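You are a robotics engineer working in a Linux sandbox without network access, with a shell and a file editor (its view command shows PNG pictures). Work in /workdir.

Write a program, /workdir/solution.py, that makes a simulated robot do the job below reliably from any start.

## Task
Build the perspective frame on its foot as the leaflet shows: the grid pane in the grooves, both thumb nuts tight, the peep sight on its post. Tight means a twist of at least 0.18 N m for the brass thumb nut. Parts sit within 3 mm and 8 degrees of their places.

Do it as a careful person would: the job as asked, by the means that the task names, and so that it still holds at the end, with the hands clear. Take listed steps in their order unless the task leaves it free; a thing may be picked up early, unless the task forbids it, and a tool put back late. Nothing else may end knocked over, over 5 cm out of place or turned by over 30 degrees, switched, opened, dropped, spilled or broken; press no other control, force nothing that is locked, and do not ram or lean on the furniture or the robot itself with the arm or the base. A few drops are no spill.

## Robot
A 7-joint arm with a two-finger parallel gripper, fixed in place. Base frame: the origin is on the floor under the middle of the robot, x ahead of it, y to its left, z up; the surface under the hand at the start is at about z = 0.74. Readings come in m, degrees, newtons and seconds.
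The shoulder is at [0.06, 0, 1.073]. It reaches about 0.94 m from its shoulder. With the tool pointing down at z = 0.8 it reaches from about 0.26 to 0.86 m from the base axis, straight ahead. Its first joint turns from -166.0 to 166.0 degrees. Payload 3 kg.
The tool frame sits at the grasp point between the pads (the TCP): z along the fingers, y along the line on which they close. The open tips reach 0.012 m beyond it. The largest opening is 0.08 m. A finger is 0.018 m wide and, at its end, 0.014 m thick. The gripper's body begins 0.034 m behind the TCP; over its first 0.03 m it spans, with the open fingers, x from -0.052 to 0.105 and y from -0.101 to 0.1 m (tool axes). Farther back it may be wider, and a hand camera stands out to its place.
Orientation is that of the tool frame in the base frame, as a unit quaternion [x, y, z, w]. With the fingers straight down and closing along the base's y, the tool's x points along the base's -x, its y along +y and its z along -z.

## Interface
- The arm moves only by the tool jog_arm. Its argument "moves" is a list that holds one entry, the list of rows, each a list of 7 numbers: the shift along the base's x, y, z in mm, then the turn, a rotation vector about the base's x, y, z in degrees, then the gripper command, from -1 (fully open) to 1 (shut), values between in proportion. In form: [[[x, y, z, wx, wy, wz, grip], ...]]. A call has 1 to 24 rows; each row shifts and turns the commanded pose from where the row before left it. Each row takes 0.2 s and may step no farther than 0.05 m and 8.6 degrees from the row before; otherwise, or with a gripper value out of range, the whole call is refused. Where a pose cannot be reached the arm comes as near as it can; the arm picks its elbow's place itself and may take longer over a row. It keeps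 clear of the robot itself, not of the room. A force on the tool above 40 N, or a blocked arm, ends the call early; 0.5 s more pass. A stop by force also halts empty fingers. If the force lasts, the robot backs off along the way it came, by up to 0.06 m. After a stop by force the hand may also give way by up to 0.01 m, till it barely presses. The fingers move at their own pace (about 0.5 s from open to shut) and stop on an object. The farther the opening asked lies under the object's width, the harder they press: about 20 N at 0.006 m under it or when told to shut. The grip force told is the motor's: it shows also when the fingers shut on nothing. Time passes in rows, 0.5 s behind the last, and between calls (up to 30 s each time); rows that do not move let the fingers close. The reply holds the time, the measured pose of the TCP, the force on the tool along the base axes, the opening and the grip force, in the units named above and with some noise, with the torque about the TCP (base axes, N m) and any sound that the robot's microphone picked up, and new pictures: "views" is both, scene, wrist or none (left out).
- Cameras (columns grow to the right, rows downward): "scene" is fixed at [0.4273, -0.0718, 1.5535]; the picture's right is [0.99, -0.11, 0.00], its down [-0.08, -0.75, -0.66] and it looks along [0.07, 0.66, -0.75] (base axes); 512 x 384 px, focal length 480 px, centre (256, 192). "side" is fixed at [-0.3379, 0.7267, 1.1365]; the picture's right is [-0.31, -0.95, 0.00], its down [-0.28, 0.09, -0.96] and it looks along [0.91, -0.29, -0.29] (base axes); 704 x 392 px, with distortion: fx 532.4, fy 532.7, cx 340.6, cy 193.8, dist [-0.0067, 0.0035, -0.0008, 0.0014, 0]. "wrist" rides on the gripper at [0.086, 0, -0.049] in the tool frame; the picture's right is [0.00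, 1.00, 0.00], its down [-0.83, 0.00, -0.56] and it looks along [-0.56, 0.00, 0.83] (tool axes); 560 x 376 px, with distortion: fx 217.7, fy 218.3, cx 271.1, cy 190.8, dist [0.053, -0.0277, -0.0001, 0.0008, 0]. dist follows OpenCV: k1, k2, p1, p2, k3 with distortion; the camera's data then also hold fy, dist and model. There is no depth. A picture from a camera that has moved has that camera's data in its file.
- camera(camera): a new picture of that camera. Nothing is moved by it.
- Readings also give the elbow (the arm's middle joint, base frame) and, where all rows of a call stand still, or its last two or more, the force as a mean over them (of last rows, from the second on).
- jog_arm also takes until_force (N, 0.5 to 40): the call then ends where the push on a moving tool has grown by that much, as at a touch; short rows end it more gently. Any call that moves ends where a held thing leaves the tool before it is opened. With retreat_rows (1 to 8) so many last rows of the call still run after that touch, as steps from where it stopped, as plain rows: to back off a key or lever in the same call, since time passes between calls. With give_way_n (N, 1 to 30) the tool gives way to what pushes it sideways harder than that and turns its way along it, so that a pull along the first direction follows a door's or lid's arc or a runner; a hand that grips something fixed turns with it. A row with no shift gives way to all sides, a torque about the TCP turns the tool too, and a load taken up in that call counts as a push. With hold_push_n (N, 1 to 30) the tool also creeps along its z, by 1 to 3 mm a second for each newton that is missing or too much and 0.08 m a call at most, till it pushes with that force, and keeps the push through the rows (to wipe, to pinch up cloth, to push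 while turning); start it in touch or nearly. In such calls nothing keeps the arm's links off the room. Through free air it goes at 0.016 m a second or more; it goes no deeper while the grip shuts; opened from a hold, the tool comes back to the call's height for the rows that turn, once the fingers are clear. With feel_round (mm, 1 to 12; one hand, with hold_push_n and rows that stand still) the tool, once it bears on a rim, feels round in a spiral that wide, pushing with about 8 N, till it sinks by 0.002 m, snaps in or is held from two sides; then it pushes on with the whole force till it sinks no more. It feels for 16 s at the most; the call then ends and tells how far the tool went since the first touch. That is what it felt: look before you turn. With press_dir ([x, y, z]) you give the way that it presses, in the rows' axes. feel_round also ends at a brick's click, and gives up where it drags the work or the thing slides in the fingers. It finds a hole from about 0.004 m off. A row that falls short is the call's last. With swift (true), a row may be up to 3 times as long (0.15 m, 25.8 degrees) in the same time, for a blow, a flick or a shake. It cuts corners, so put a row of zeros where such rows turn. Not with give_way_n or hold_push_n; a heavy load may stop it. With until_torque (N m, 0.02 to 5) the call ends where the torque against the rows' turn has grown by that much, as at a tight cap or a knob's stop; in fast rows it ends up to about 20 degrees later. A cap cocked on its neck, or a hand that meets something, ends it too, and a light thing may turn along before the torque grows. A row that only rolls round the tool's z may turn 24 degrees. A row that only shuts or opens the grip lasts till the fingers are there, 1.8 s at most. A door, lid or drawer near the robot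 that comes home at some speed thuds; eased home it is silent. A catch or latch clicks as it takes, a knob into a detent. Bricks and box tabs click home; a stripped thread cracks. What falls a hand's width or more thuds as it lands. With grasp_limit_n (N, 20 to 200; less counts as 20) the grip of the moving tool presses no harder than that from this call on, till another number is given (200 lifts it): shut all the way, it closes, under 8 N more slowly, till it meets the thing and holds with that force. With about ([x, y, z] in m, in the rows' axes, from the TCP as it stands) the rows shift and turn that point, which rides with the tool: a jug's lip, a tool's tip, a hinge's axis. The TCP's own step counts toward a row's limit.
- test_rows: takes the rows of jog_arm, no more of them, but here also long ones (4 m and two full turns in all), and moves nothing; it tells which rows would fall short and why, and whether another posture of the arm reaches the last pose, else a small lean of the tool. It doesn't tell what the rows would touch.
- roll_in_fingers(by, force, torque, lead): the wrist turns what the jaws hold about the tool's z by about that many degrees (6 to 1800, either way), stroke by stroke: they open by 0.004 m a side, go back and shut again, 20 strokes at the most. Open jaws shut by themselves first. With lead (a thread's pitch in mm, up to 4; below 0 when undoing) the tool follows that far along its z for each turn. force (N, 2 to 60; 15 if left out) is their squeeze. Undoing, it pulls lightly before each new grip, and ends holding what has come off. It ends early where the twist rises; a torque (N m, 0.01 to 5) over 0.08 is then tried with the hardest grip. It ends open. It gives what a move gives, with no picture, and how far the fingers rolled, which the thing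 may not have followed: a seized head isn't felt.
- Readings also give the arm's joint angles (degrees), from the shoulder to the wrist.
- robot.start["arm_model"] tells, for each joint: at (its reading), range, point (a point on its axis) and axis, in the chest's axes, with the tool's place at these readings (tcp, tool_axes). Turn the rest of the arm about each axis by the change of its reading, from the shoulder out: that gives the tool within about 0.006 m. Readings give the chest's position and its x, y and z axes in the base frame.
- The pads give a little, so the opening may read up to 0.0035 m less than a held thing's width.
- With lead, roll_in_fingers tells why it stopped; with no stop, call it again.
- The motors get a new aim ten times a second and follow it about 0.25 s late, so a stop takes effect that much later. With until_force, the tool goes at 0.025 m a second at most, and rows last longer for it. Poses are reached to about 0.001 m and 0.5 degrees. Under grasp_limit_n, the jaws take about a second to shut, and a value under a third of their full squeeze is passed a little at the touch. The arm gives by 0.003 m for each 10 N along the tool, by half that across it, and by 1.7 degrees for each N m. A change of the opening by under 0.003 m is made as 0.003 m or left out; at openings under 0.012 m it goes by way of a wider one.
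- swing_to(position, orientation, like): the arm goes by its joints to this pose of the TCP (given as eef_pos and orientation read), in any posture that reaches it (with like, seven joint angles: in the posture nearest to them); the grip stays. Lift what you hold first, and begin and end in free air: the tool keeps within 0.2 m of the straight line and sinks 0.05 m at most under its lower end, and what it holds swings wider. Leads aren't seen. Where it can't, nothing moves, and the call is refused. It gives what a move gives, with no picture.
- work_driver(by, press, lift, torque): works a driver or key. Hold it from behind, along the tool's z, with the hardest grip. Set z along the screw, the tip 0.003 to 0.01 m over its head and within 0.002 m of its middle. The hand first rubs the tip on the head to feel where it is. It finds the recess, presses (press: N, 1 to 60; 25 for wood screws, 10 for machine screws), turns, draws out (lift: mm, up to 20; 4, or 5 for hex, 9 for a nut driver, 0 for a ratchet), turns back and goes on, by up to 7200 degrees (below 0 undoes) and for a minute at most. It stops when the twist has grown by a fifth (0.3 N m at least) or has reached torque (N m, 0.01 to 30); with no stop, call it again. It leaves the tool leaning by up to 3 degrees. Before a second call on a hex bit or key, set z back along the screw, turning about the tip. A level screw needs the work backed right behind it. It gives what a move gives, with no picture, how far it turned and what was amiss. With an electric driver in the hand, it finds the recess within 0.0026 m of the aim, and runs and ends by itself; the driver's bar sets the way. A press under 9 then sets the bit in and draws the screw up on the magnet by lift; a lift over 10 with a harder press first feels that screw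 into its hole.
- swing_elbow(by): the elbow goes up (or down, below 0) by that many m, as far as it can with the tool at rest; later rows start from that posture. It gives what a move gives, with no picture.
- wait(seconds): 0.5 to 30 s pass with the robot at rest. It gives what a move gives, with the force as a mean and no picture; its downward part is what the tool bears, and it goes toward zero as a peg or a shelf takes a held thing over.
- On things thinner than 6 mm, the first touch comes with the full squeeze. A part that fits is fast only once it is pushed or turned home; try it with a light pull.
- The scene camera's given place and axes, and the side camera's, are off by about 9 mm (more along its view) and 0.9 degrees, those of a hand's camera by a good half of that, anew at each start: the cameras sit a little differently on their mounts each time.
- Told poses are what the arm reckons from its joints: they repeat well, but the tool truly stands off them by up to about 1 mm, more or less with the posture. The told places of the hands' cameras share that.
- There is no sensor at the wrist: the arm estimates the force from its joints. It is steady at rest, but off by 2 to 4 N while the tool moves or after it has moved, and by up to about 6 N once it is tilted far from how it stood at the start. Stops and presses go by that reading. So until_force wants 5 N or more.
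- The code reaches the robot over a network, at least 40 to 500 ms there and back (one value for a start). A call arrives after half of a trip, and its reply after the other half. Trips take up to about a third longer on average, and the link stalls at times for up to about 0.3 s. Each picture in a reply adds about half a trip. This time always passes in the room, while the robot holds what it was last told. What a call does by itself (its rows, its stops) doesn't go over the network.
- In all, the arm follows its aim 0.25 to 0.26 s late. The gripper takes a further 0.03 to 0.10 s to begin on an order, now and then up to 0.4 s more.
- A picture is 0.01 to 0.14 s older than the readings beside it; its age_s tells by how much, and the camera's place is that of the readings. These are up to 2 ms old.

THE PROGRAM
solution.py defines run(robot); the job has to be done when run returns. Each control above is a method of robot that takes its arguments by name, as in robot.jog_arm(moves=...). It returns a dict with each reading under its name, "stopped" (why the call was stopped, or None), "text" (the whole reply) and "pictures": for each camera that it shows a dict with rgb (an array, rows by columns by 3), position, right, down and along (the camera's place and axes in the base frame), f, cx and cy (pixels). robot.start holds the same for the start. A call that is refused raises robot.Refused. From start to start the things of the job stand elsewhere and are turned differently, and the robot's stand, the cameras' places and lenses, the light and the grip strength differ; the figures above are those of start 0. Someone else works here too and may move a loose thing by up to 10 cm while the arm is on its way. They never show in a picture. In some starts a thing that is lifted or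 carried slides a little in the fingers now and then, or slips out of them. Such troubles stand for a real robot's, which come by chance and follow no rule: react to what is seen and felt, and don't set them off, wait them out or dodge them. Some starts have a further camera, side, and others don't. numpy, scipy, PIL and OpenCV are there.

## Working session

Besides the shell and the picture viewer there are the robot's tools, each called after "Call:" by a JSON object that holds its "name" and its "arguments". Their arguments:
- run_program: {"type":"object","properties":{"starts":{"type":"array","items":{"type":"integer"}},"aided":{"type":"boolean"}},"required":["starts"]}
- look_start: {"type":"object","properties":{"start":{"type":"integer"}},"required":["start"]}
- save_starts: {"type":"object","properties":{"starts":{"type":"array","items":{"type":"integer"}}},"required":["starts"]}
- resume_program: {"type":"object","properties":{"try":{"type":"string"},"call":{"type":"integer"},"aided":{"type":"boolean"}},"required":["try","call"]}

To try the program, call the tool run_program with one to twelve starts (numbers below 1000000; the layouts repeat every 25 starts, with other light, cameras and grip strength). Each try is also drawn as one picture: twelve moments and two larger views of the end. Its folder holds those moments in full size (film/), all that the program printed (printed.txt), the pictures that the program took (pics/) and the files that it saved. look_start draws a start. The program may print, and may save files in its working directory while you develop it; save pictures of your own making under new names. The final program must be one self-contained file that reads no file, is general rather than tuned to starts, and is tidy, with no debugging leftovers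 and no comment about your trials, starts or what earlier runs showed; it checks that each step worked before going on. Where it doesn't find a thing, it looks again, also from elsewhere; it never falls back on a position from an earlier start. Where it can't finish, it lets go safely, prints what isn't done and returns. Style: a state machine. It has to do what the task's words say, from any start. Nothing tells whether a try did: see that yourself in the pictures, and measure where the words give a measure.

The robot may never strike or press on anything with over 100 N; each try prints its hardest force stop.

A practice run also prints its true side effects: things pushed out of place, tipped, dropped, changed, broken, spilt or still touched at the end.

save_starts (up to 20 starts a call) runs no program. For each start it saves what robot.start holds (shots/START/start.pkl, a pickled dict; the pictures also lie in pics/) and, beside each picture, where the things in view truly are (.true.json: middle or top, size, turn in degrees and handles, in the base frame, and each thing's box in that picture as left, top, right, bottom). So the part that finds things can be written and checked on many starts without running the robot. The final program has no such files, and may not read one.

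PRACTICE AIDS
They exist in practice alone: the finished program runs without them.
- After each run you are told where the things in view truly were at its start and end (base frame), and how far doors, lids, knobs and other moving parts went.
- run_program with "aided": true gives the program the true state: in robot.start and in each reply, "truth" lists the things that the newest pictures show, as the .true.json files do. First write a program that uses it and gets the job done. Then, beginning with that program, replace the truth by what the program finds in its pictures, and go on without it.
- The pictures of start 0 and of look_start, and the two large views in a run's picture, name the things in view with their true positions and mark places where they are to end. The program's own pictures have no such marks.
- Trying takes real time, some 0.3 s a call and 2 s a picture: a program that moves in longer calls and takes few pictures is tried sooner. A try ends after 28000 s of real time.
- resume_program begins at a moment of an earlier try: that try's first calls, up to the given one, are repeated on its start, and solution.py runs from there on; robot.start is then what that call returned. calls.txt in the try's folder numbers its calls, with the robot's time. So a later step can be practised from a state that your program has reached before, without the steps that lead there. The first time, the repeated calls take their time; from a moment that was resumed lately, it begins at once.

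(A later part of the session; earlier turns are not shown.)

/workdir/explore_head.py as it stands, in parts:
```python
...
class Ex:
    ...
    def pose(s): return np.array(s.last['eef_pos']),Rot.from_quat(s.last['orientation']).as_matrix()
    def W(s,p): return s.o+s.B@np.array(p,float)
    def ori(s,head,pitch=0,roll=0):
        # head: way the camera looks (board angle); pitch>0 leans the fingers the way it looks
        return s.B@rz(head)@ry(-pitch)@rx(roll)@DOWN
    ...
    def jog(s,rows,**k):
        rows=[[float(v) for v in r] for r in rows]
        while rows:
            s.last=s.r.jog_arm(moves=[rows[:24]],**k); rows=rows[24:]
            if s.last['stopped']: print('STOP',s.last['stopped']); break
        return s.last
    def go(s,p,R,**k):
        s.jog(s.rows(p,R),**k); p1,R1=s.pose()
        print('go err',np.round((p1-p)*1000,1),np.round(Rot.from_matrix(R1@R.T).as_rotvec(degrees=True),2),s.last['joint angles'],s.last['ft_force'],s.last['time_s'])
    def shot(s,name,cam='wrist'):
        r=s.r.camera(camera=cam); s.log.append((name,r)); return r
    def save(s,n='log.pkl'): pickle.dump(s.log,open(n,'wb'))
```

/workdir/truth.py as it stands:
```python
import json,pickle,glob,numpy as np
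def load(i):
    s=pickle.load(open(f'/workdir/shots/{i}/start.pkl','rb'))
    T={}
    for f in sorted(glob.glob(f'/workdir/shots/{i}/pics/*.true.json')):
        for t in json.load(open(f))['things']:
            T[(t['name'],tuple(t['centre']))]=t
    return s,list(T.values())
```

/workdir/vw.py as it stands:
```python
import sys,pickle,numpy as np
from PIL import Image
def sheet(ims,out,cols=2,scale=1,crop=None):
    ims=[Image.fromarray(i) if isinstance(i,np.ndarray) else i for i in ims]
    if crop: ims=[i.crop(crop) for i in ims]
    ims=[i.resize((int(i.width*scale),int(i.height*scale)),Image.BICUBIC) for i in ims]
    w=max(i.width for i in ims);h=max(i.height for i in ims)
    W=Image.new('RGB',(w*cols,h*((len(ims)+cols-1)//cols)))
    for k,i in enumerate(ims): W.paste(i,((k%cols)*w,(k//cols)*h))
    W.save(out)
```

View /workdir/v/a.png

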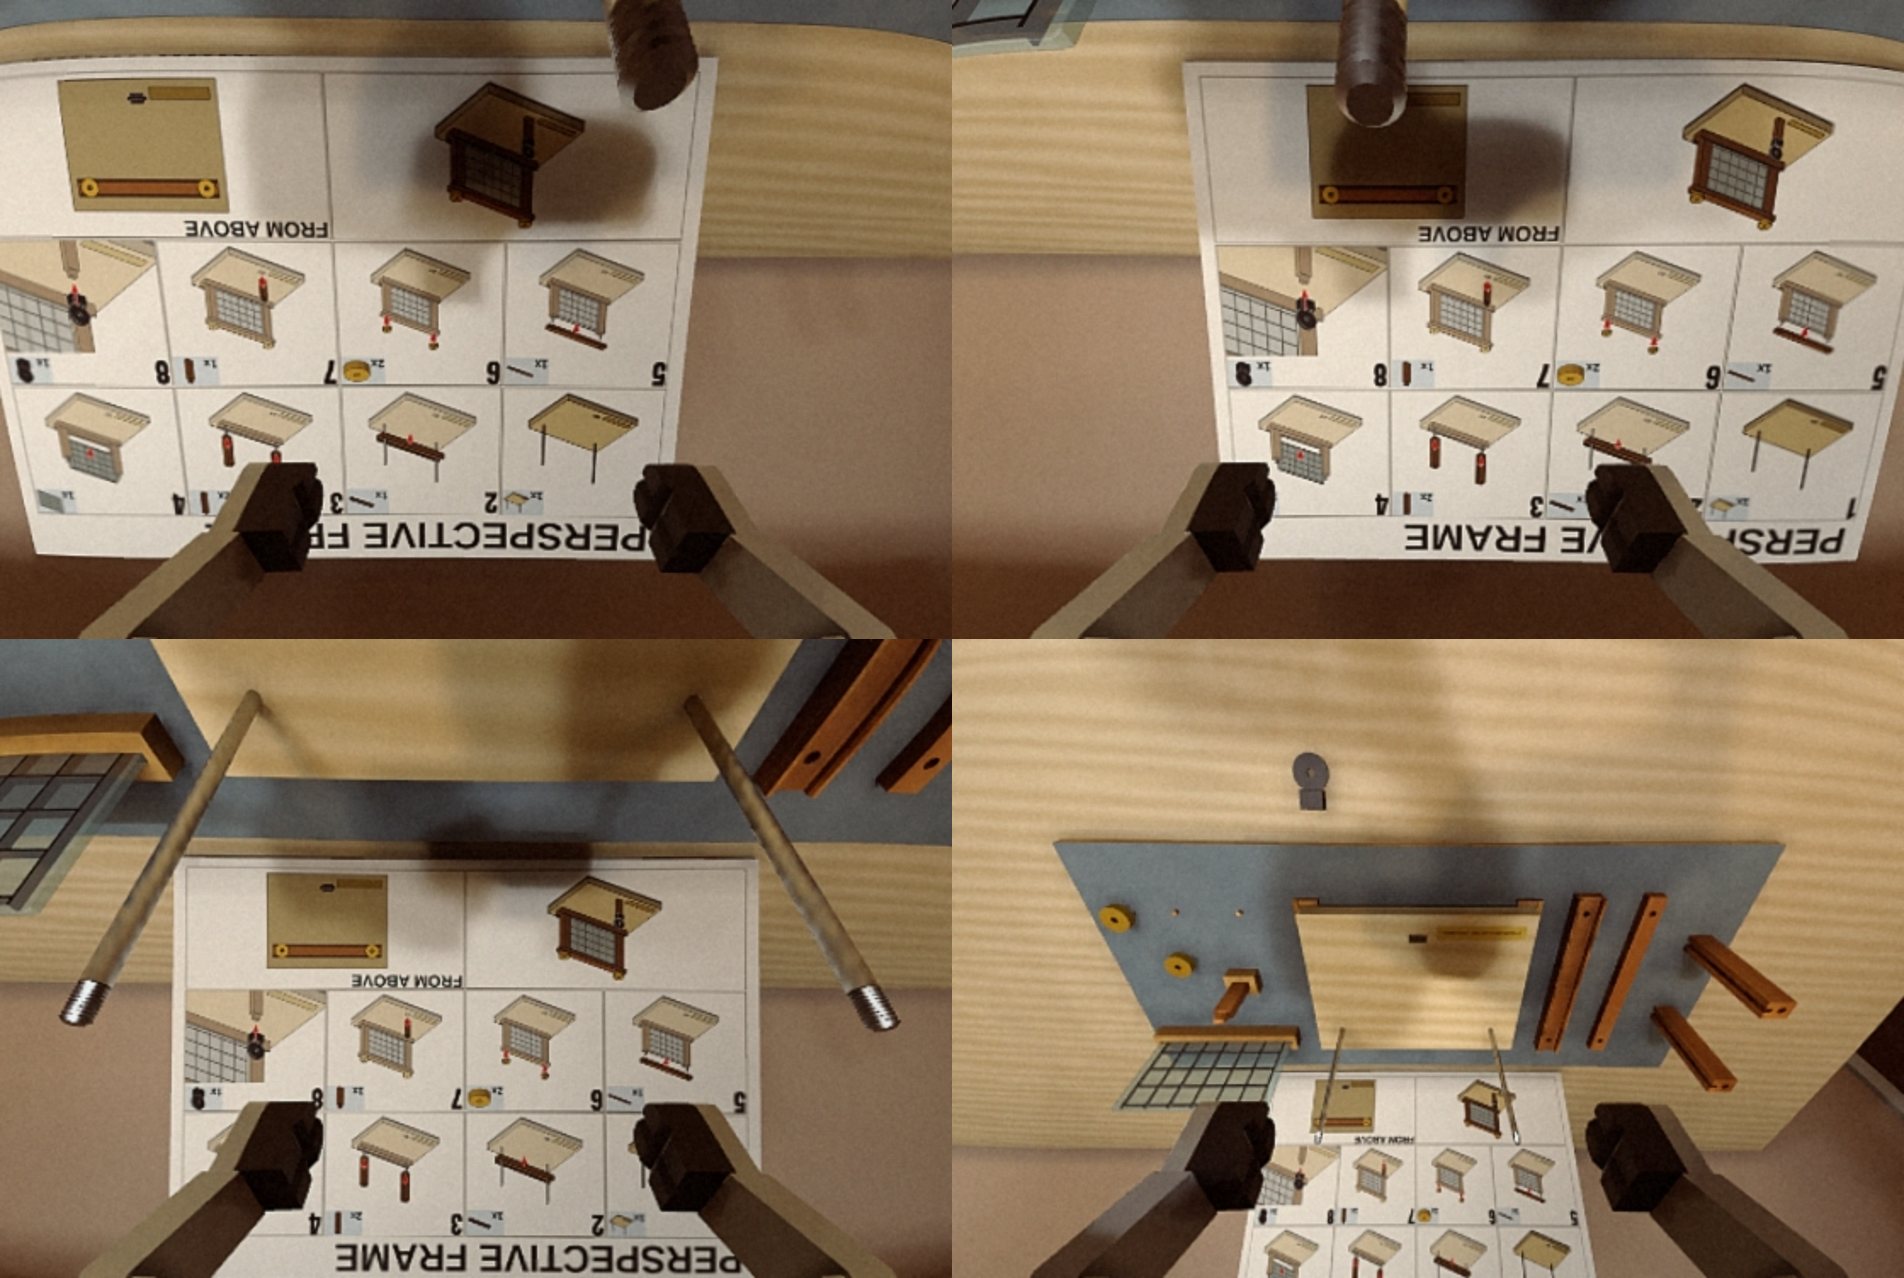

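View /workdir/v/b.png

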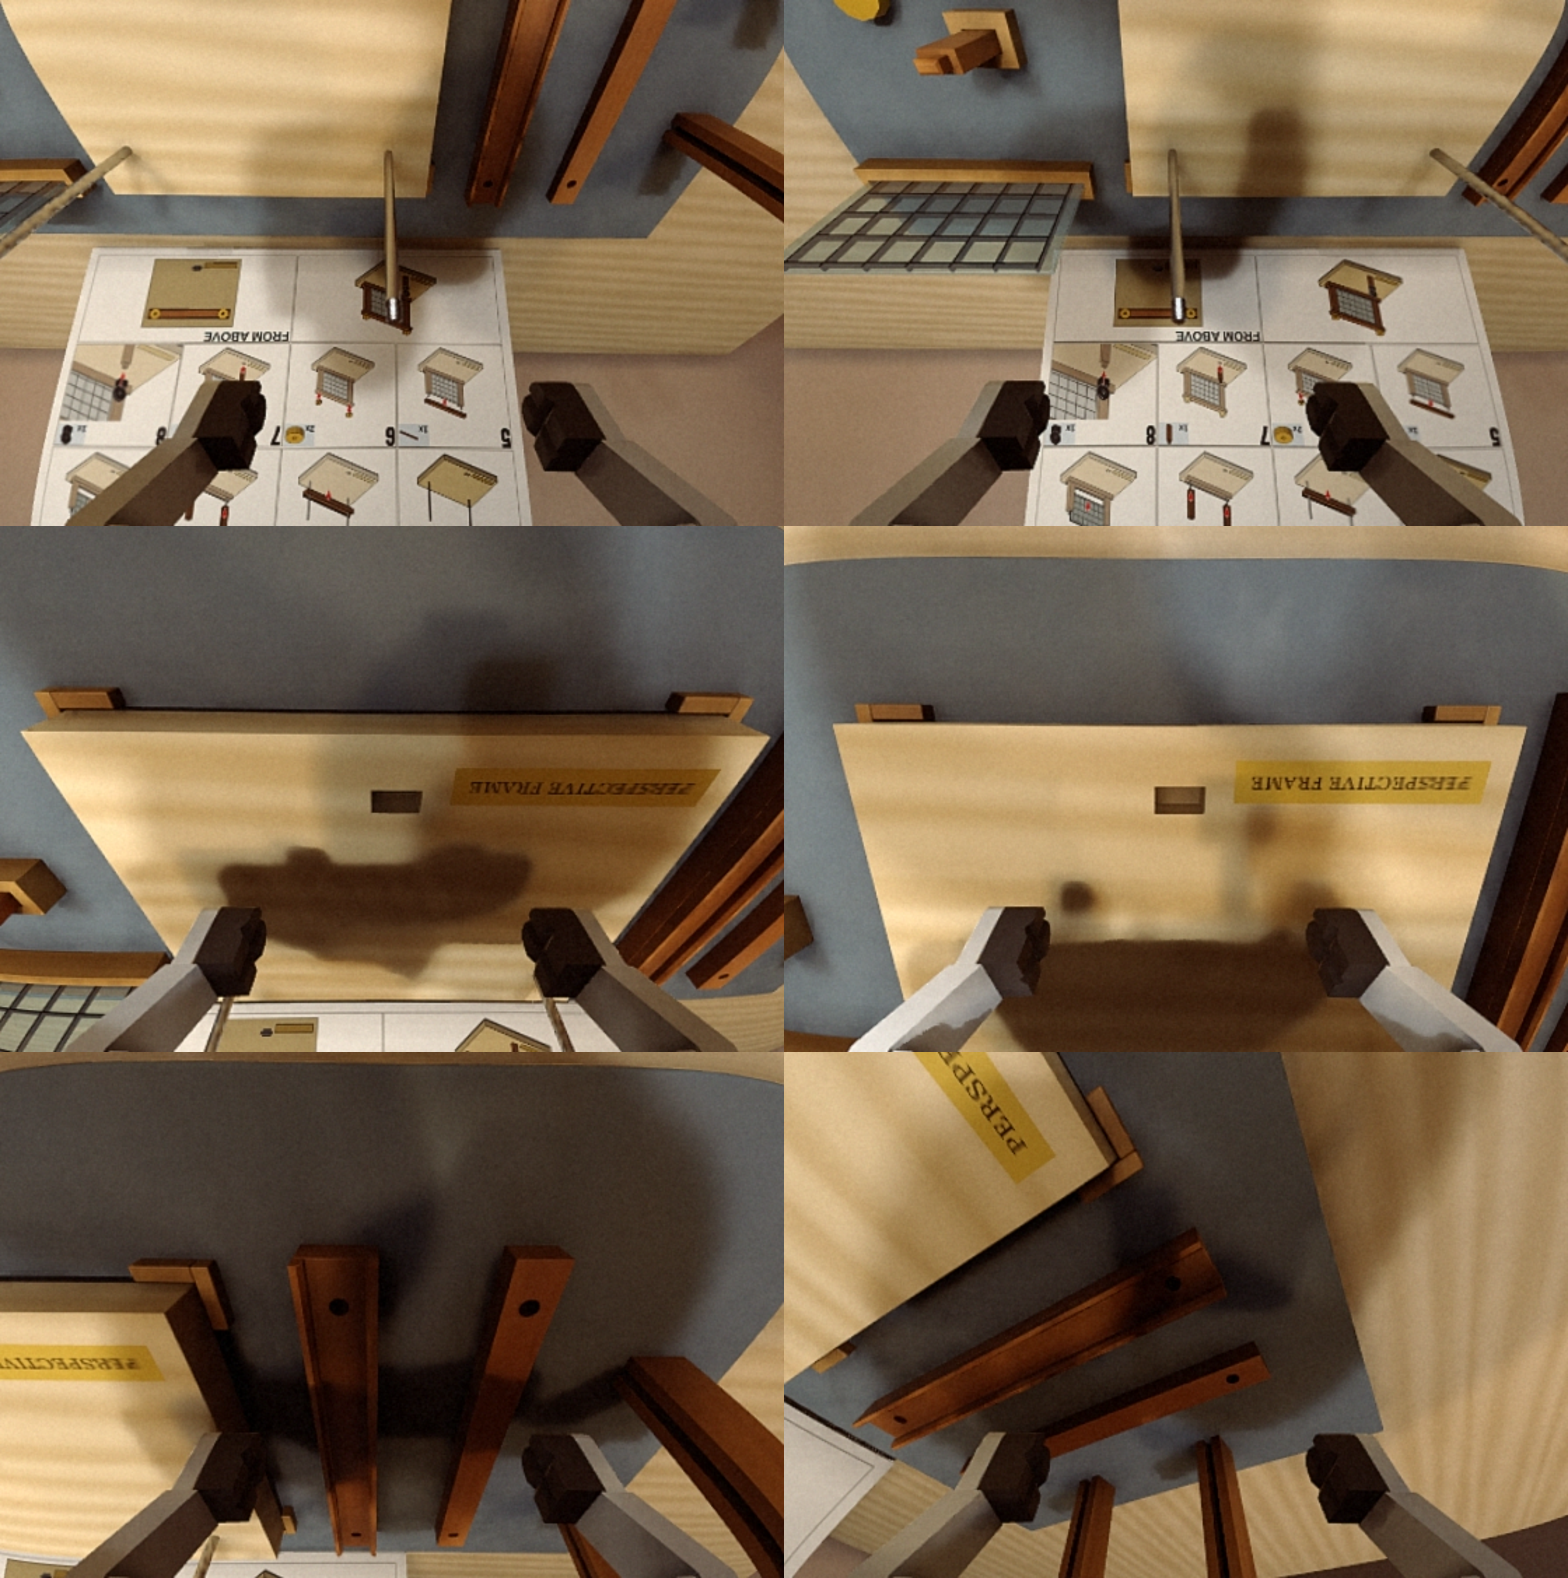

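```bash
cd /workdir; python3 - <<'E'
from vw import *
L=dict(pickle.load(open('runs/005_start0/log.pkl','rb')))
g=lambda n:(255*(L[n]['pictures']['wrist']['rgb']/255.)**0.65).astype(np.uint8)
sheet([g(n) for n in ['stile','stile2','post','post2','post3','nut','sight','sight2','sight3','sight4']],'v/a.png',4,2.6,(190,110,350,290))
E
```

```text
(no output)
```

View /workdir/v/a.png

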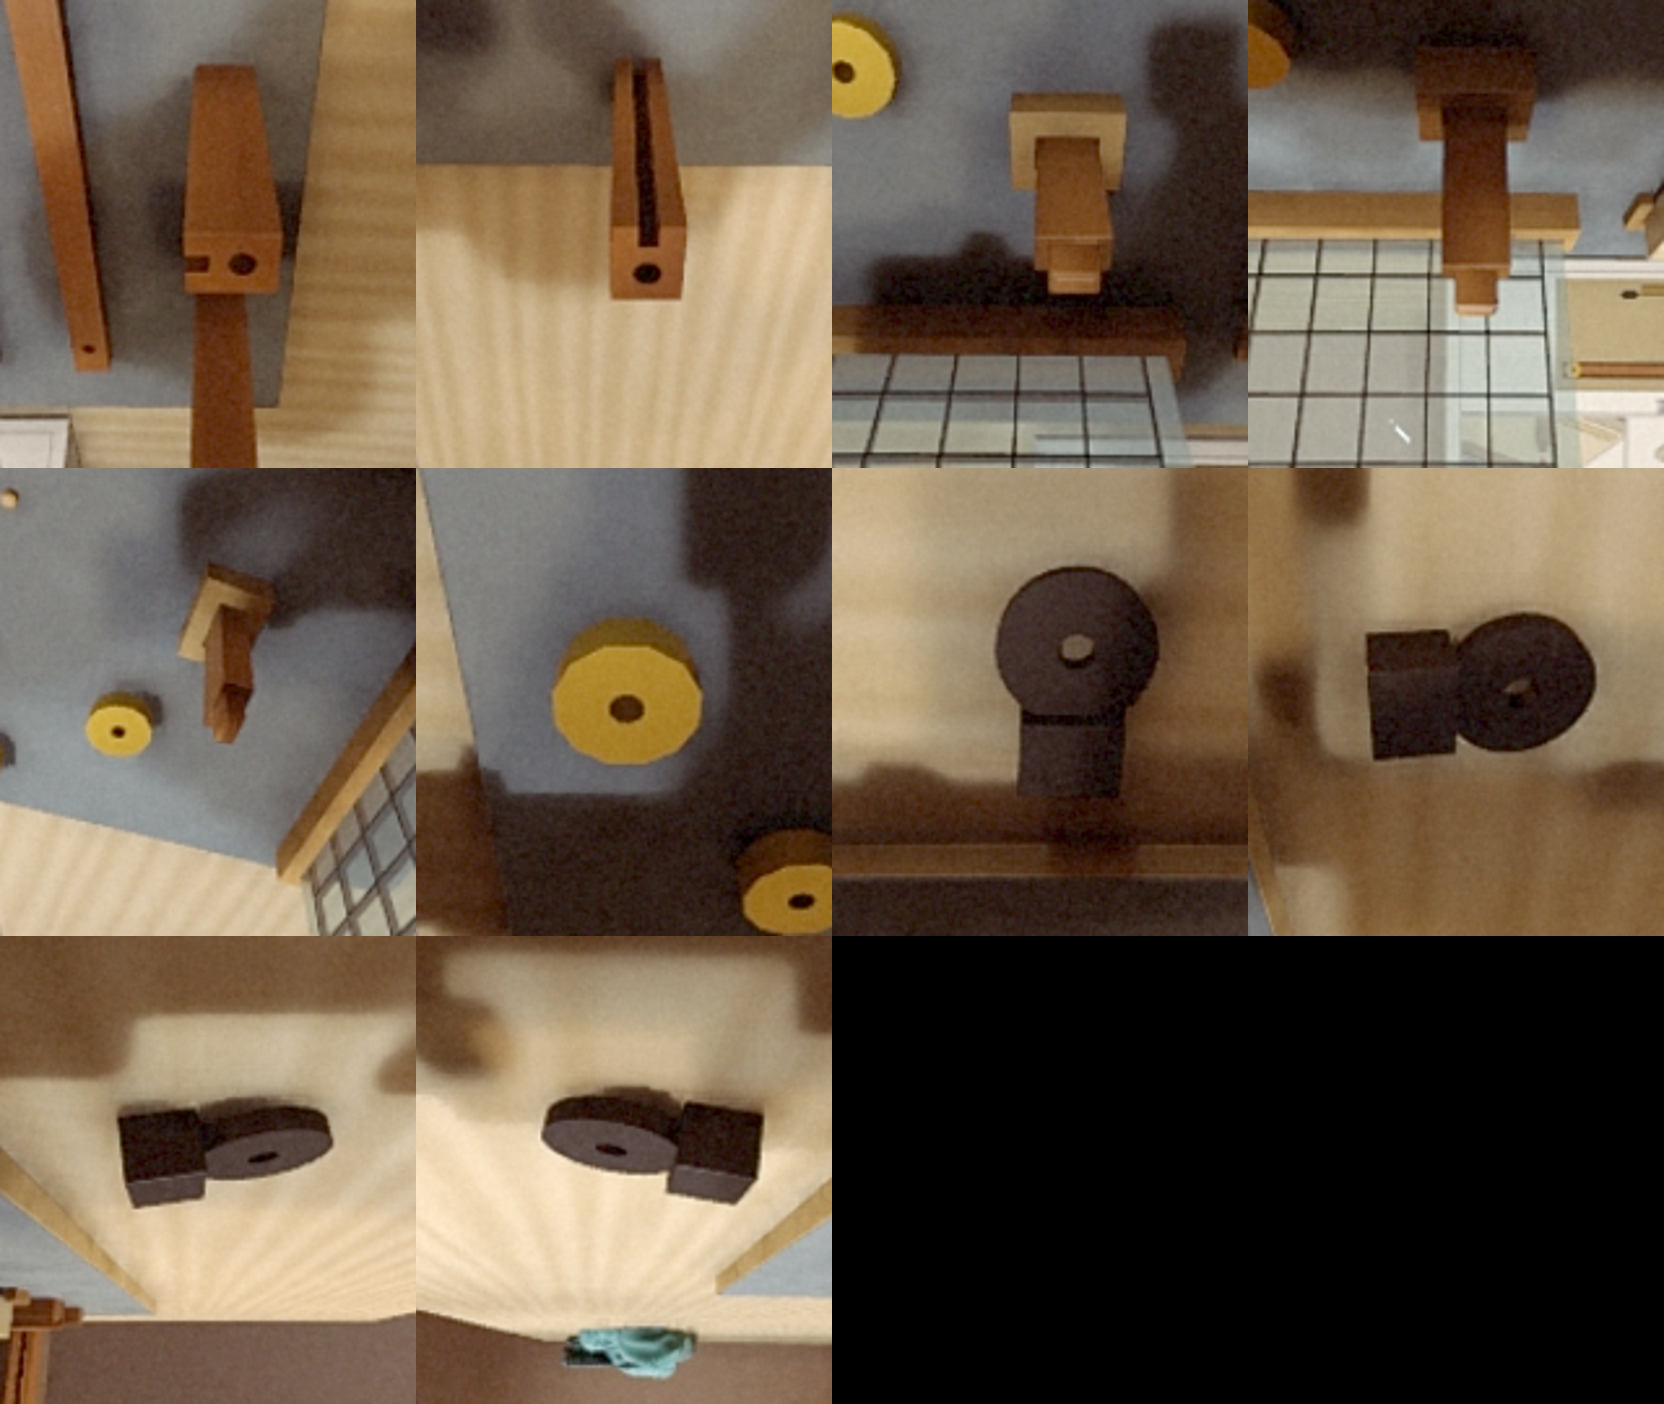

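```bash
cd /workdir; python3 - <<'E'
from truth import *
from scipy.spatial.transform import Rotation as Rot
np.set_printoptions(precision=4,suppress=True,linewidth=200)
for i in list(range(12))+[25,26,27]:
    s,T=load(i); w=s['pictures']['wrist']; am=s['arm_model']
    R=np.array(am['tool_axes']).T; p=np.array(am['tcp'])+np.array(s['chest position'])
    C=np.c_[w['right'],w['down'],w['along']]
    print(i,R.T@(w['position']-np.array(s['eef_pos'])),(R.T@C)[:,2],(R.T@C)[:,0],w['f'],w['fy'],w['cx'],w['cy'],w['dist'],w['rgb'].shape, p-np.array(s['eef_pos']))
for i in range(6):
    s,T=load(i); print({k:v for k,v in s['pictures']['scene'].items() if k in('f','cx','cy','dist')},{k:v for k,v in s['pictures']['side'].items() if k in('position','f','cx','cy','dist')})
E
```

```text
0 [ 0.086   0.0015 -0.0482] [-0.5627 -0.0011  0.8268] [0.0004 1.     0.0015] 217.7 218.3 271.1 190.8 [ 0.053  -0.0277 -0.0001  0.0008  0.    ] (376, 560, 3) [-0.0001  0.     -0.0003]
1 [ 0.0868  0.0011 -0.0485] [-0.5631 -0.0004  0.8264] [-0.      1.      0.0003] 217.7 218.3 271.1 190.8 [ 0.053  -0.0277 -0.0001  0.0008  0.    ] (376, 560, 3) [ 0.0002  0.0001 -0.0001]
2 [ 0.0847  0.     -0.0487] [-0.5633 -0.0003  0.8262] [0.0004 1.     0.0008] 217.7 218.3 271.1 190.8 [ 0.053  -0.0277 -0.0001  0.0008  0.    ] (376, 560, 3) [0.     0.0001 0.0002]
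3 [ 0.0853 -0.001  -0.0485] [-0.5625  0.0004  0.8268] [-0.0004  1.     -0.0008] 217.7 218.3 271.1 190.8 [ 0.053  -0.0277 -0.0001  0.0008  0.    ] (376, 560, 3) [-0.0002  0.      0.    ]
4 [ 0.0864 -0.0011 -0.0487] [-0.5621  0.0003  0.8271] [-0.0006  1.     -0.0008] 217.7 218.3 271.1 190.8 [ 0.053  -0.0277 -0.0001  0.0008  0.    ] (376, 560, 3) [ 0.     -0.0002 -0.0001]
5 [ 0.087  -0.0006 -0.0487] [-0.5611  0.001   0.8277] [ 0.0018  1.     -0.0001] 217.7 218.3 271.1 190.8 [ 0.053  -0.0277 -0.0001  0.0008  0.    ] (376, 560, 3) [-0.0002 -0.     -0.0002]
6 [ 0.0853  0.0012 -0.0485] [-0.5622  0.0008  0.827 ] [-0.0004  1.     -0.0012] 217.7 218.3 271.1 190.8 [ 0.053  -0.0277 -0.0001  0.0008  0.    ] (376, 560, 3) [ 0.0003  0.     -0.    ]
7 [ 0.0867 -0.0004 -0.0487] [-0.5621  0.0014  0.8271] [ 0.0009  1.     -0.0012] 217.7 218.3 271.1 190.8 [ 0.053  -0.0277 -0.0001  0.0008  0.    ] (376, 560, 3) [ 0.      0.     -0.0002]
8 [ 0.0852 -0.0013 -0.0485] [-0.5627  0.001   0.8267] [ 0.0001  1.     -0.0012] 217.7 218.3 271.1 190.8 [ 0.053  -0.0277 -0.0001  0.0008  0.    ] (376, 560, 3) [ 0.     -0.0001 -0.0001]
9 [ 0.0854 -0.0012 -0.0483] [-0.5626 -0.001   0.8267] [-0.0003  1.      0.0009] 217.7 218.3 271.1 190.8 [ 0.053  -0.0277 -0.0001  0.0008  0.    ] (376, 560, 3) [-0.0001  0.0001  0.    ]
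10 [ 0.0853  0.0008 -0.0487] [-0.5624 -0.      0.8268] [-0.0016  1.     -0.001 ] 217.7 218.3 271.1 190.8 [ 0.053  -0.0277 -0.0001  0.0008  0.    ] (376, 560, 3) [ 0.     -0.0003  0.0001]
11 [ 0.0868 -0.0005 -0.0483] [-0.5615 -0.0003  0.8274] [-0.0003  1.      0.0002] 217.7 218.3 271.1 190.8 [ 0.053  -0.0277 -0.0001  0.0008  0.    ] (376, 560, 3) [ 0.      0.     -0.0002]
25 [ 0.0863  0.0012 -0.0485] [-0.5612 -0.0021  0.8278] [-0.0013  1.      0.0017] 217.7 218.3 271.1 190.8 [ 0.053  -0.0277 -0.0001  0.0008  0.    ] (376, 560, 3) [ 0.     -0.0002  0.    ]
26 [ 0.0848  0.0009 -0.0485] [-0.562  -0.0002  0.8271] [0.0012 1.     0.0011] 217.7 218.3 271.1 190.8 [ 0.053  -0.0277 -0.0001  0.0008  0.    ] (376, 560, 3) [0.0001 0.     0.0002]
27 [ 0.0849 -0.0001 -0.0482] [-0.5631 -0.0016  0.8264] [-0.0017  1.      0.0006] 217.7 218.3 271.1 190.8 [ 0.053  -0.0277 -0.0001  0.0008  0.    ] (376, 560, 3) [-0.0001  0.0001 -0.0002]
{'f': 479.7, 'cx': 256.0, 'cy': 192.0} {'position': array([-0.3379,  0.7267,  1.1365]), 'f': 532.4, 'cx': 340.6, 'cy': 193.8, 'dist': array([-0.0067,  0.0035, -0.0008,  0.0014,  0.    ])}
{'f': 416.7, 'cx': 256.0, 'cy': 192.0} {'position': array([-0.6914,  0.5927,  1.3661]), 'f': 532.4, 'cx': 340.6, 'cy': 193.8, 'dist': array([-0.0067,  0.0035, -0.0008,  0.0014,  0.    ])}
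{'f': 433.3, 'cx': 256.0, 'cy': 192.0} {'position': array([ 0.4691, -0.2988,  1.2418]), 'f': 493.8, 'cx': 340.6, 'cy': 193.8, 'dist': array([-0.0067,  0.0035, -0.0008,  0.0014,  0.    ])}
{'f': 407.3, 'cx': 256.0, 'cy': 192.0} {'position': array([-0.2508,  0.6341,  1.1825]), 'f': 532.4, 'cx': 340.6, 'cy': 193.8, 'dist': array([-0.0067,  0.0035, -0.0008,  0.0014,  0.    ])}
{'f': 443.5, 'cx': 256.0, 'cy': 192.0} {'position': array([ 0.9003, -0.5427,  1.393 ]), 'f': 532.4, 'cx': 340.6, 'cy': 193.8, 'dist': array([-0.0067,  0.0035, -0.0008,  0.0014,  0.    ])}
{'f': 404.1, 'cx': 256.0, 'cy': 192.0} {'position': array([-0.7125,  0.6086,  1.1432]), 'f': 532.4, 'cx': 340.6, 'cy': 193.8, 'dist': array([-0.0067,  0.0035, -0.0008,  0.0014,  0.    ])}
```

```bash
cd /workdir; python3 - <<'E'
import pickle,numpy as np
from scipy.spatial.transform import Rotation as Rot
np.set_printoptions(precision=4,suppress=True,linewidth=200)
L=pickle.load(open('runs/005_start0/log.pkl','rb'))
for n,s in L:
    if 'wrist' not in s['pictures']: continue
    w=s['pictures']['wrist']; R=Rot.from_quat(s['orientation']).as_matrix()
    C=np.c_[w['right'],w['down'],w['along']]
    print(n,1000*R.T@(w['position']-np.array(s['eef_pos'])),(R.T@C)[:,2],(R.T@C)[:,0],w['age_s'])
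E
```

```text
Traceback (most recent call last):
  File "<stdin>", line 7, in <module>
KeyError: 'orientation'
```

```bash
cd /workdir; python3 - <<'E'
import pickle,numpy as np
L=pickle.load(open('runs/005_start0/log.pkl','rb'))
print(L[0][1].keys(), L[0][1]['text'])
E
grep -n "" runs/005_start0/calls.txt | sed -n 1,12p; cat runs/005_start0/pics/004_wrist.json
```

```text
dict_keys(['stopped', 'text', 'taken', 'truth', 'pictures']) taken
1:1 0.9 s jog_arm
2:2 3.1 s jog_arm
3:3 4.1 s jog_arm
4:4 4.4 s camera
5:5 5.6 s jog_arm
6:6 8.7 s jog_arm
7:7 10.3 s jog_arm
8:8 10.6 s camera
9:9 11.8 s jog_arm
10:10 13.4 s jog_arm
11:11 15.2 s jog_arm
12:12 15.5 s camera
{"position": [0.3102, 0.3697, 1.1072], "right": [-0.7055, 0.7087, -0.0031], "down": [0.584, 0.5839, 0.5639], "along": [0.4014, 0.396, -0.8258], "f": 217.7, "cx": 271.1, "cy": 190.8, "fy": 218.3, "dist": [0.053, -0.0277, -0.0001, 0.0008, 0], "model": "radial", "age_s": 0.052}
```

```bash
cd /workdir; cat explore_head.py > solution.py; cat >> solution.py <<'E'
def run(robot):
    e=Ex(robot,(0.499,0.555))
    np.set_printoptions(precision=4,suppress=True,linewidth=200)
    def still(name,views='wrist',n=1):
        r=e.jog([[0,0,0,0,0,0,e.g]]*n,views=views); e.log.append((name,r)); return r
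    def pr(t): print(t,e.last['eef_pos'],e.last['orientation'],e.last['ft_force'],e.last['opening'],e.last['time_s'])
    pr('start')
    for k in range(3): e.jog([[0,0,0,0,0,0,-1]]); pr('zero')
    for k in range(4):
        e.jog([[20,0,0,0,0,0,-1]]*2); pr('+x40'); e.jog([[0,0,0,0,0,0,-1]]); pr('zero')
    for k in range(4):
        e.jog([[0,-0.3,0,0,0,0,-1]]); pr('-y.3')
    for k in range(4):
        e.jog([[0,0,-20,0,0,0,-1]]); pr('-z20')
    e.last=robot.wait(seconds=2); pr('wait')
    def view(name,target,head,dist,pitch=0,roll=0,views='wrist'):
        R=e.ori(head,pitch,roll)
        cam=np.array([0.086,0,-0.049]); al=np.array([-0.56,0,0.83])
        p=e.W(target)-R@(cam+dist*al)
        p0,R0=e.pose()
        hi=max(p0[2],p[2],0.97)
        if np.linalg.norm((p-p0)[:2])>0.03 or Rot.from_matrix(R@R0.T).magnitude()>0.3:
            e.go(np.array([p0[0],p0[1],hi]),R0); e.go(np.array([p[0],p[1],hi]),R)
        e.go(p,R); return still(name,views)
    view('c0',(0,-0.03,0.76),90,0.42)
    view('c1',(0,-0.02,0.77),90,0.26)
    view('c2',(0,-0.04,0.77),0,0.3)
    view('c3',(0,-0.04,0.77),45,0.28)
    view('c4',(0,-0.04,0.77),135,0.28)
    view('c5',(0,-0.04,0.77),180,0.3)
    view('c6',(0,-0.12,0.77),260,0.33)
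    view('c6b',(-0.2,-0.04,0.77),180,0.28)
    view('c7',(-0.2,-0.02,0.77),90,0.26)
    view('c8',(-0.2,0,0.77),90,0.24,15)
    view('c9',(-0.27,0,0.8),150,0.24,10)
    view('c10',(0.22,0.0,0.78),90,0.26)
    view('c11',(0.24,0.09,0.8),90,0.2,25)
    view('c12',(0.22,0.0,0.78),30,0.26)
    view('c13',(0.0,0.0,0.82),90,0.25,25)
    view('c14',(0.09,0.06,0.9),90,0.12,30)
    # fingers over the plain table
    view('f0',(0.25,-0.3,0.74),90,0.25,-25)
    for g in (0,0.5,1):
        e.g=g; still('fx',n=4,views='none'); still('f%g'%(g+1))
    e.g=-1
    # hand shape in the side camera
    for head in (90,135,180,0,45):
        e.go(e.W((-0.15,-0.25,0.9)),e.ori(head)); still('h%d'%head,'both'); e.shot('hs%d'%head,'side')
    e.go(e.W((0.0,-0.2,1.1)),e.ori(90,55)); still('up'); 
    e.go(e.W((0.0,-0.15,1.15)),e.ori(90,75)); still('up2'); 
    r=robot.swing_to(position=list(e.W((0.2,-0.1,1.0))),orientation=list(Rot.from_matrix(e.ori(90)).as_quat()),like=[40,20,0,100,0,60,0]); e.last=r; print(r['text'])
    e.save()
E
```

```text
(no output)
```

Call:
{"name": "run_program", "arguments": {"starts": [0]}}

```text
start 0: the program ran to its end; ended at 164 s after 112 calls; force stops 0; side effects: none; picture: runs/006_start0/film.png
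truly, at the start (base frame, m): lipped sill middle [0.378, 0.675, 0.761], turned 45.0 degrees; head rail middle [0.332, 0.721, 0.758], turned 45.0 degrees; grooved stile middle [0.249, 0.734, 0.807], turned -45.0 degrees; grooved stile middle [0.32, 0.804, 0.807], turned -45.0 degrees; grid pane middle [0.732, 0.449, 0.81], turned -45.0 degrees; sight post middle [0.64, 0.414, 0.791], turned -45.0 degrees; peep sight middle [0.418, 0.343, 0.746], turned 133.0 degrees; brass thumb nut middle [0.668, 0.352, 0.759], turned 158.0 degrees; brass thumb nut middle [0.656, 0.281, 0.759], turned 149.0 degrees; frame foot middle [0.499, 0.555, 0.835], turned -45.0 degrees; frame parts board middle [0.499, 0.555, 0.757], turned -45.0 degrees
truly, at the end (base frame, m): lipped sill middle [0.378, 0.675, 0.761], turned 45.0 degrees; head rail middle [0.332, 0.721, 0.758], turned 45.0 degrees; grooved stile middle [0.249, 0.734, 0.807], turned -45.0 degrees; grooved stile middle [0.32, 0.804, 0.807], turned -45.0 degrees; grid pane middle [0.732, 0.449, 0.81], turned -45.0 degrees; sight post middle [0.64, 0.414, 0.791], turned -45.0 degrees; peep sight middle [0.418, 0.343, 0.746], turned 133.0 degrees; brass thumb nut middle [0.668, 0.352, 0.759], turned 158.0 degrees; brass thumb nut middle [0.656, 0.281, 0.759], turned 149.0 degrees; frame foot middle [0.499, 0.555, 0.835], turned -45.0 degrees; frame parts board middle [0.499, 0.555, 0.757], turned -45.0 degrees
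.3] [2.2, -2.0, 2.9] 95.3
go err [-0.5  0.3 -0.5] [-0.03  0.14 -0.14] [44.6, 30.0, -13.3, 100.5, 24.4, 27.3, -29.9] [-0.2, -1.1, 1.5] 97.8
go err [0.3 0.1 0.5] [-0.16 -0.33 -0.06] [62.6, 31.6, -29.8, 93.7, 17.3, 59.2, 42.6] [1.1, -2.5, 0.2] 100.2
go err [-0.5 -0.3  0.2] [0.48 0.17 0.18] [63.1, 33.5, -30.5, 94.8, 20.1, 57.0, 40.6] [0.9, -3.0, -0.4] 101.2
go err [-0.2  0.3  0.6] [0. 0. 0.] [63.4, 31.7, -30.9, 93.8, 18.9, 59.5, 41.4] [1.7, -3.5, -0.2] 103.4
go err [ 0.4 -0.7 -0.6] [ 0.08 -0.33 -0.22] [76.4, 8.8, -23.4, 134.4, -2.8, 12.6, 11.8] [2.3, -2.9, 1.2] 105.8
go err [ 0.6 -0.  -0.3] [-0.11 -0.07  0.17] [74.0, 12.5, -20.5, 134.7, 1.2, 8.9, 8.6] [3.9, -5.3, 1.7] 106.8
go err [-0.2  0.  -0.6] [-0.07  0.09  0.11] [75.6, 8.8, -22.5, 134.2, -2.1, 13.1, 10.8] [1.7, -2.2, 0.7] 109.0
go err [0.3 0.8 0.5] [-0.13  0.19  0.18] [56.3, 31.9, -12.5, 100.1, 16.7, 19.4, -12.1] [1.9, -1.3, 1.6] 110.9
go err [-0.2 -0.5 -0.3] [ 0.2  -0.   -0.28] [55.7, 33.3, -11.6, 100.9, 17.4, 16.9, -12.4] [2.1, -4.9, 2.5] 111.9
go err [ 0.3 -0.3  0.7] [-0.07 -0.03 -0.13] [56.2, 31.6, -12.3, 100.9, 16.6, 18.6, -11.8] [2.0, -2.7, 1.1] 114.1
go err [ 0.4  0.8 -0.6] [ 0.33 -0.25 -0.02] [47.8, 5.3, -21.8, 125.8, -6.1, 72.8, -16.3] [0.8, -3.6, 0.1] 116.8
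go err [ 0.1 -0.5  0. ] [-0.17  0.32 -0.05] [52.2, 12.6, -26.5, 127.9, -3.0, 64.8, -18.0] [3.1, -4.1, 0.6] 118.0
go err [ 0.7 -0.1  0.1] [-0.26  0.02  0.03] [74.4, 9.2, -2.3, 135.3, 0.5, 35.9, 26.7] [0.5, -2.7, 0.9] 131.5
go err [-0.2 -0.1 -0.2] [ 0.49 -0.    0.16] [74.0, 8.9, -1.8, 135.9, 0.8, 34.6, -18.7] [2.2, -1.8, 1.0] 136.2
go err [ 0.1 -0.2  0.3] [-0.41 -0.08  0.08] [68.5, 9.1, 3.6, 135.3, -1.1, 36.0, -62.1] [1.1, -2.2, 0.7] 140.0
go err [0.5 0.5 0.1] [-0.32  0.13 -0.03] [84.3, 9.4, -12.0, 135.2, 3.5, 36.0, 114.7] [-0.3, -2.7, 0.3] 147.0
go err [-0.3 -1.  -0.2] [0.23 0.   0.  ] [78.8, 8.9, -6.6, 135.9, 1.8, 35.1, 70.8] [2.6, -2.2, -2.0] 150.8
go err [0.3 0.1 0. ] [ 0.18 -0.44  0.09] [62.5, -17.3, -16.2, 142.7, -110.4, 4.7, 107.5] [3.1, -3.6, 2.8] 155.2
go err [-0.5 -0.1 -0.7] [-0.1   0.18  0.04] [116.2, -33.0, -60.3, 139.6, -138.7, 32.0, 118.3] [2.8, -3.8, 4.5] 158.1
time_s: 163.5
eef_pos: [0.5698, 0.3424, 0.9993]
orientation: [-0.382, 0.924, -0.002, 0.0]
ft_force: [0.7, -1.1, -0.1]
ft_torque: [0.08, 0.12, 0.13]
opening: 0.0798
grip_force: 0.1
joint angles: [33.8, 15.4, 0.1, 109.1, -0.2, 55.6, -10.8]
elbow: [0.1961, 0.0908, 1.356]
chest position: [-0.0001, 0.0001, 1.0728]
chest axes: [[1.0, 0.0, 0.0], [0.0, 1.0, 0.0], [0.0, 0.0, 1.0]]
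```

```bash
cd /workdir; head -22 runs/006_start0/printed.txt; python3 - <<'E'
import pickle,numpy as np
from scipy.spatial.transform import Rotation as Rot
from vw import *
np.set_printoptions(precision=4,suppress=True,linewidth=200)
L=pickle.load(open('runs/006_start0/log.pkl','rb'))
for n,s in L:
    if 'wrist' not in s['pictures'] or 'orientation' not in s: continue
    w=s['pictures']['wrist']; R=Rot.from_quat(s['orientation']).as_matrix()
    C=np.c_[w['right'],w['down'],w['along']]
    print(n,1000*R.T@(w['position']-np.array(s['eef_pos'])),(R.T@C)[:,2],(R.T@C)[:,0],w['age_s'])
L=dict(L)
g=lambda n,c='wrist':(255*(L[n]['pictures'][c]['rgb']/255.)**0.65).astype(np.uint8)
sheet([g(n) for n in ['f0','f1','f1.5','f2']],'v/a.png',2,3,(110,220,440,376))
sheet([g('hs%d'%h,'side') for h in (90,135,180,0,45)]+[g('up2')],'v/b.png',2,1)
E
```

```text
start [0.1824, 0.4654, 1.0374] [-0.001, 1.0, 0.001, 0.0] [0.0, 0.0, 0.0] 0.08 0.0
zero [0.1824, 0.4654, 1.0373] [-0.001, 1.0, 0.001, 0.0] [0.2, -0.9, 0.0] 0.08 0.9
zero [0.1824, 0.4654, 1.0374] [-0.001, 1.0, 0.001, 0.0] [0.2, -0.9, -0.1] 0.08 1.9
zero [0.1824, 0.4654, 1.0373] [-0.001, 1.0, 0.001, 0.0] [0.3, -0.9, 0.0] 0.08 3.0
+x40 [0.2225, 0.4652, 1.0371] [-0.001, 1.0, 0.001, -0.001] [0.0, -3.4, 0.7] 0.08 4.2
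zero [0.2224, 0.465, 1.0373] [-0.001, 1.0, 0.001, 0.0] [0.0, -3.7, 1.1] 0.08 5.2
+x40 [0.2621, 0.4656, 1.0371] [-0.001, 1.0, 0.001, -0.001] [3.3, -4.9, -0.1] 0.08 6.4
zero [0.2619, 0.4655, 1.037] [-0.001, 1.0, 0.001, 0.0] [2.7, -4.7, 0.0] 0.08 7.4
+x40 [0.3023, 0.4652, 1.0372] [-0.001, 1.0, 0.001, -0.001] [-0.4, -2.7, -0.4] 0.08 8.7
zero [0.3023, 0.4651, 1.0373] [-0.001, 1.0, 0.001, 0.0] [-0.4, -2.6, -0.4] 0.08 9.7
+x40 [0.3422, 0.4653, 1.0374] [-0.001, 1.0, 0.0, -0.001] [1.2, -2.6, -1.0] 0.08 10.9
zero [0.3423, 0.4653, 1.0373] [-0.001, 1.0, 0.001, 0.0] [1.4, -2.2, -0.9] 0.08 11.9
-y.3 [0.3423, 0.4653, 1.0373] [-0.001, 1.0, 0.001, 0.0] [1.3, -2.0, -0.9] 0.08 12.9
-y.3 [0.3422, 0.4645, 1.0374] [-0.001, 1.0, 0.001, 0.0] [1.1, -2.6, -0.1] 0.08 14.0
-y.3 [0.3422, 0.4644, 1.0371] [-0.001, 1.0, 0.001, 0.0] [1.0, -2.6, -0.1] 0.08 15.0
-y.3 [0.3422, 0.4644, 1.0372] [-0.001, 1.0, 0.001, 0.0] [1.1, -2.6, -0.2] 0.08 16.0
-z20 [0.3424, 0.4636, 1.0179] [-0.001, 1.0, 0.002, 0.0] [-0.1, -2.4, 0.4] 0.08 17.0
-z20 [0.3421, 0.4636, 0.9973] [-0.001, 1.0, 0.001, 0.0] [-0.9, -5.2, 0.7] 0.08 18.1
-z20 [0.3424, 0.464, 0.9774] [-0.001, 1.0, 0.001, 0.0] [1.5, -3.4, 0.9] 0.08 19.1
-z20 [0.3422, 0.464, 0.9573] [-0.001, 1.0, 0.001, 0.0] [0.5, -1.9, 0.7] 0.08 20.1
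wait [0.3422, 0.464, 0.9573] [-0.001, 1.0, 0.001, 0.0] [0.5, -1.9, 0.5] 0.08 22.9
go err [ 0.2 -0.6  0.4] [0. 0. 0.] [63.7, -0.3, -5.1, 120.6, 0.0, 59.6, 58.6] [0.6, -2.3, -1.8] 24.3
c0 [ 84.9934   0.7979 -48.4324] [-0.5607 -0.0001  0.8281] [0.0002 1.     0.0001] 0.047
c1 [ 85.116    1.3483 -48.6584] [-0.5622 -0.0023  0.8271] [-0.0003  1.      0.0025] 0.031
c2 [ 87.1536   1.0143 -48.28  ] [-0.5639 -0.0001  0.8258] [-0.      1.0001  0.0002] 0.035
c3 [ 86.0013   1.4652 -48.3671] [-0.5636 -0.0015  0.826 ] [0.0008 1.     0.0023] 0.053
c4 [ 84.5656  -0.0182 -48.6394] [-0.5597 -0.0007  0.8287] [0.0005 1.     0.0012] 0.038
c5 [ 85.0228  -1.2884 -48.3632] [-0.5617  0.0006  0.8272] [ 0.0006  1.     -0.0002] 0.032
c6 [ 86.5751  -1.0368 -48.4   ] [-0.5625  0.0013  0.8268] [-0.0003  1.     -0.002 ] 0.03
c6b [ 84.5008  -1.0876 -48.3   ] [-0.5606  0.0015  0.8281] [ 0.0015  1.     -0.0009] 0.048
c7 [ 84.9547   1.0136 -48.3645] [-0.5617  0.0001  0.8274] [0.0013 1.     0.0008] 0.052
c8 [ 85.1387   1.0357 -48.604 ] [-0.5613 -0.0019  0.8276] [-0.0001  1.      0.0022] 0.024
c9 [ 84.5789  -0.2252 -47.9109] [-0.5616  0.0005  0.8274] [ 0.0006  1.     -0.0002] 0.022
c10 [ 85.0621   1.0421 -48.6   ] [-0.5623 -0.0013  0.827 ] [0.001  1.     0.0023] 0.046
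c11 [ 85.5447   1.1    -47.7613] [-0.5629 -0.0017  0.8266] [-0.0003  1.      0.0019] 0.048
c12 [ 86.2429   1.2972 -48.4614] [-0.563  -0.0014  0.8264] [0.0006 1.     0.0021] 0.046
c13 [ 85.5408   0.9741 -48.1234] [-0.5618  0.0004  0.8272] [0.0009 1.     0.0001] 0.027
c14 [ 85.4187   1.2499 -48.0746] [-0.5616 -0.0012  0.8273] [-0.0002  1.      0.0014] 0.028
f0 [ 85.0357   1.2523 -48.9242] [-0.5616 -0.002   0.8274] [0.0001 1.     0.0024] 0.033
f1 [ 85.0357   1.2523 -48.9242] [-0.5616 -0.0019  0.8274] [0.0001 1.0001 0.0024] 0.035
f1.5 [ 85.0357   1.2523 -48.9242] [-0.5615 -0.002   0.8274] [-0.      1.      0.0024] 0.044
f2 [ 85.0357   1.2523 -48.9242] [-0.5615 -0.002   0.8274] [0.0001 1.     0.0025] 0.046
h90 [ 85.0011   0.9788 -48.1959] [-0.5629 -0.0018  0.8265] [-0.0011  1.      0.0014] 0.041
h135 [ 84.4932   0.3396 -48.2188] [-0.5618 -0.0023  0.8274] [-0.0018  1.      0.0015] 0.036
h180 [ 84.8389  -0.9506 -48.3532] [-0.5609  0.0009  0.8279] [ 0.      1.     -0.0011] 0.054
h0 [ 86.9174   0.9621 -48.477 ] [-0.5645 -0.0008  0.8255] [0.0012 1.     0.0018] 0.042
h45 [ 86.1061   1.4492 -48.3939] [-0.5632 -0.0009  0.8264] [0.0015 1.     0.0021] 0.054
up [ 85.5998   1.3598 -47.8434] [-0.5609  0.0007  0.8279] [ 0.0004  1.     -0.0005] 0.022
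up2 [ 86.1342   0.869  -47.8953] [-0.5612  0.0015  0.8277] [ 0.002   1.     -0.0005] 0.051
```

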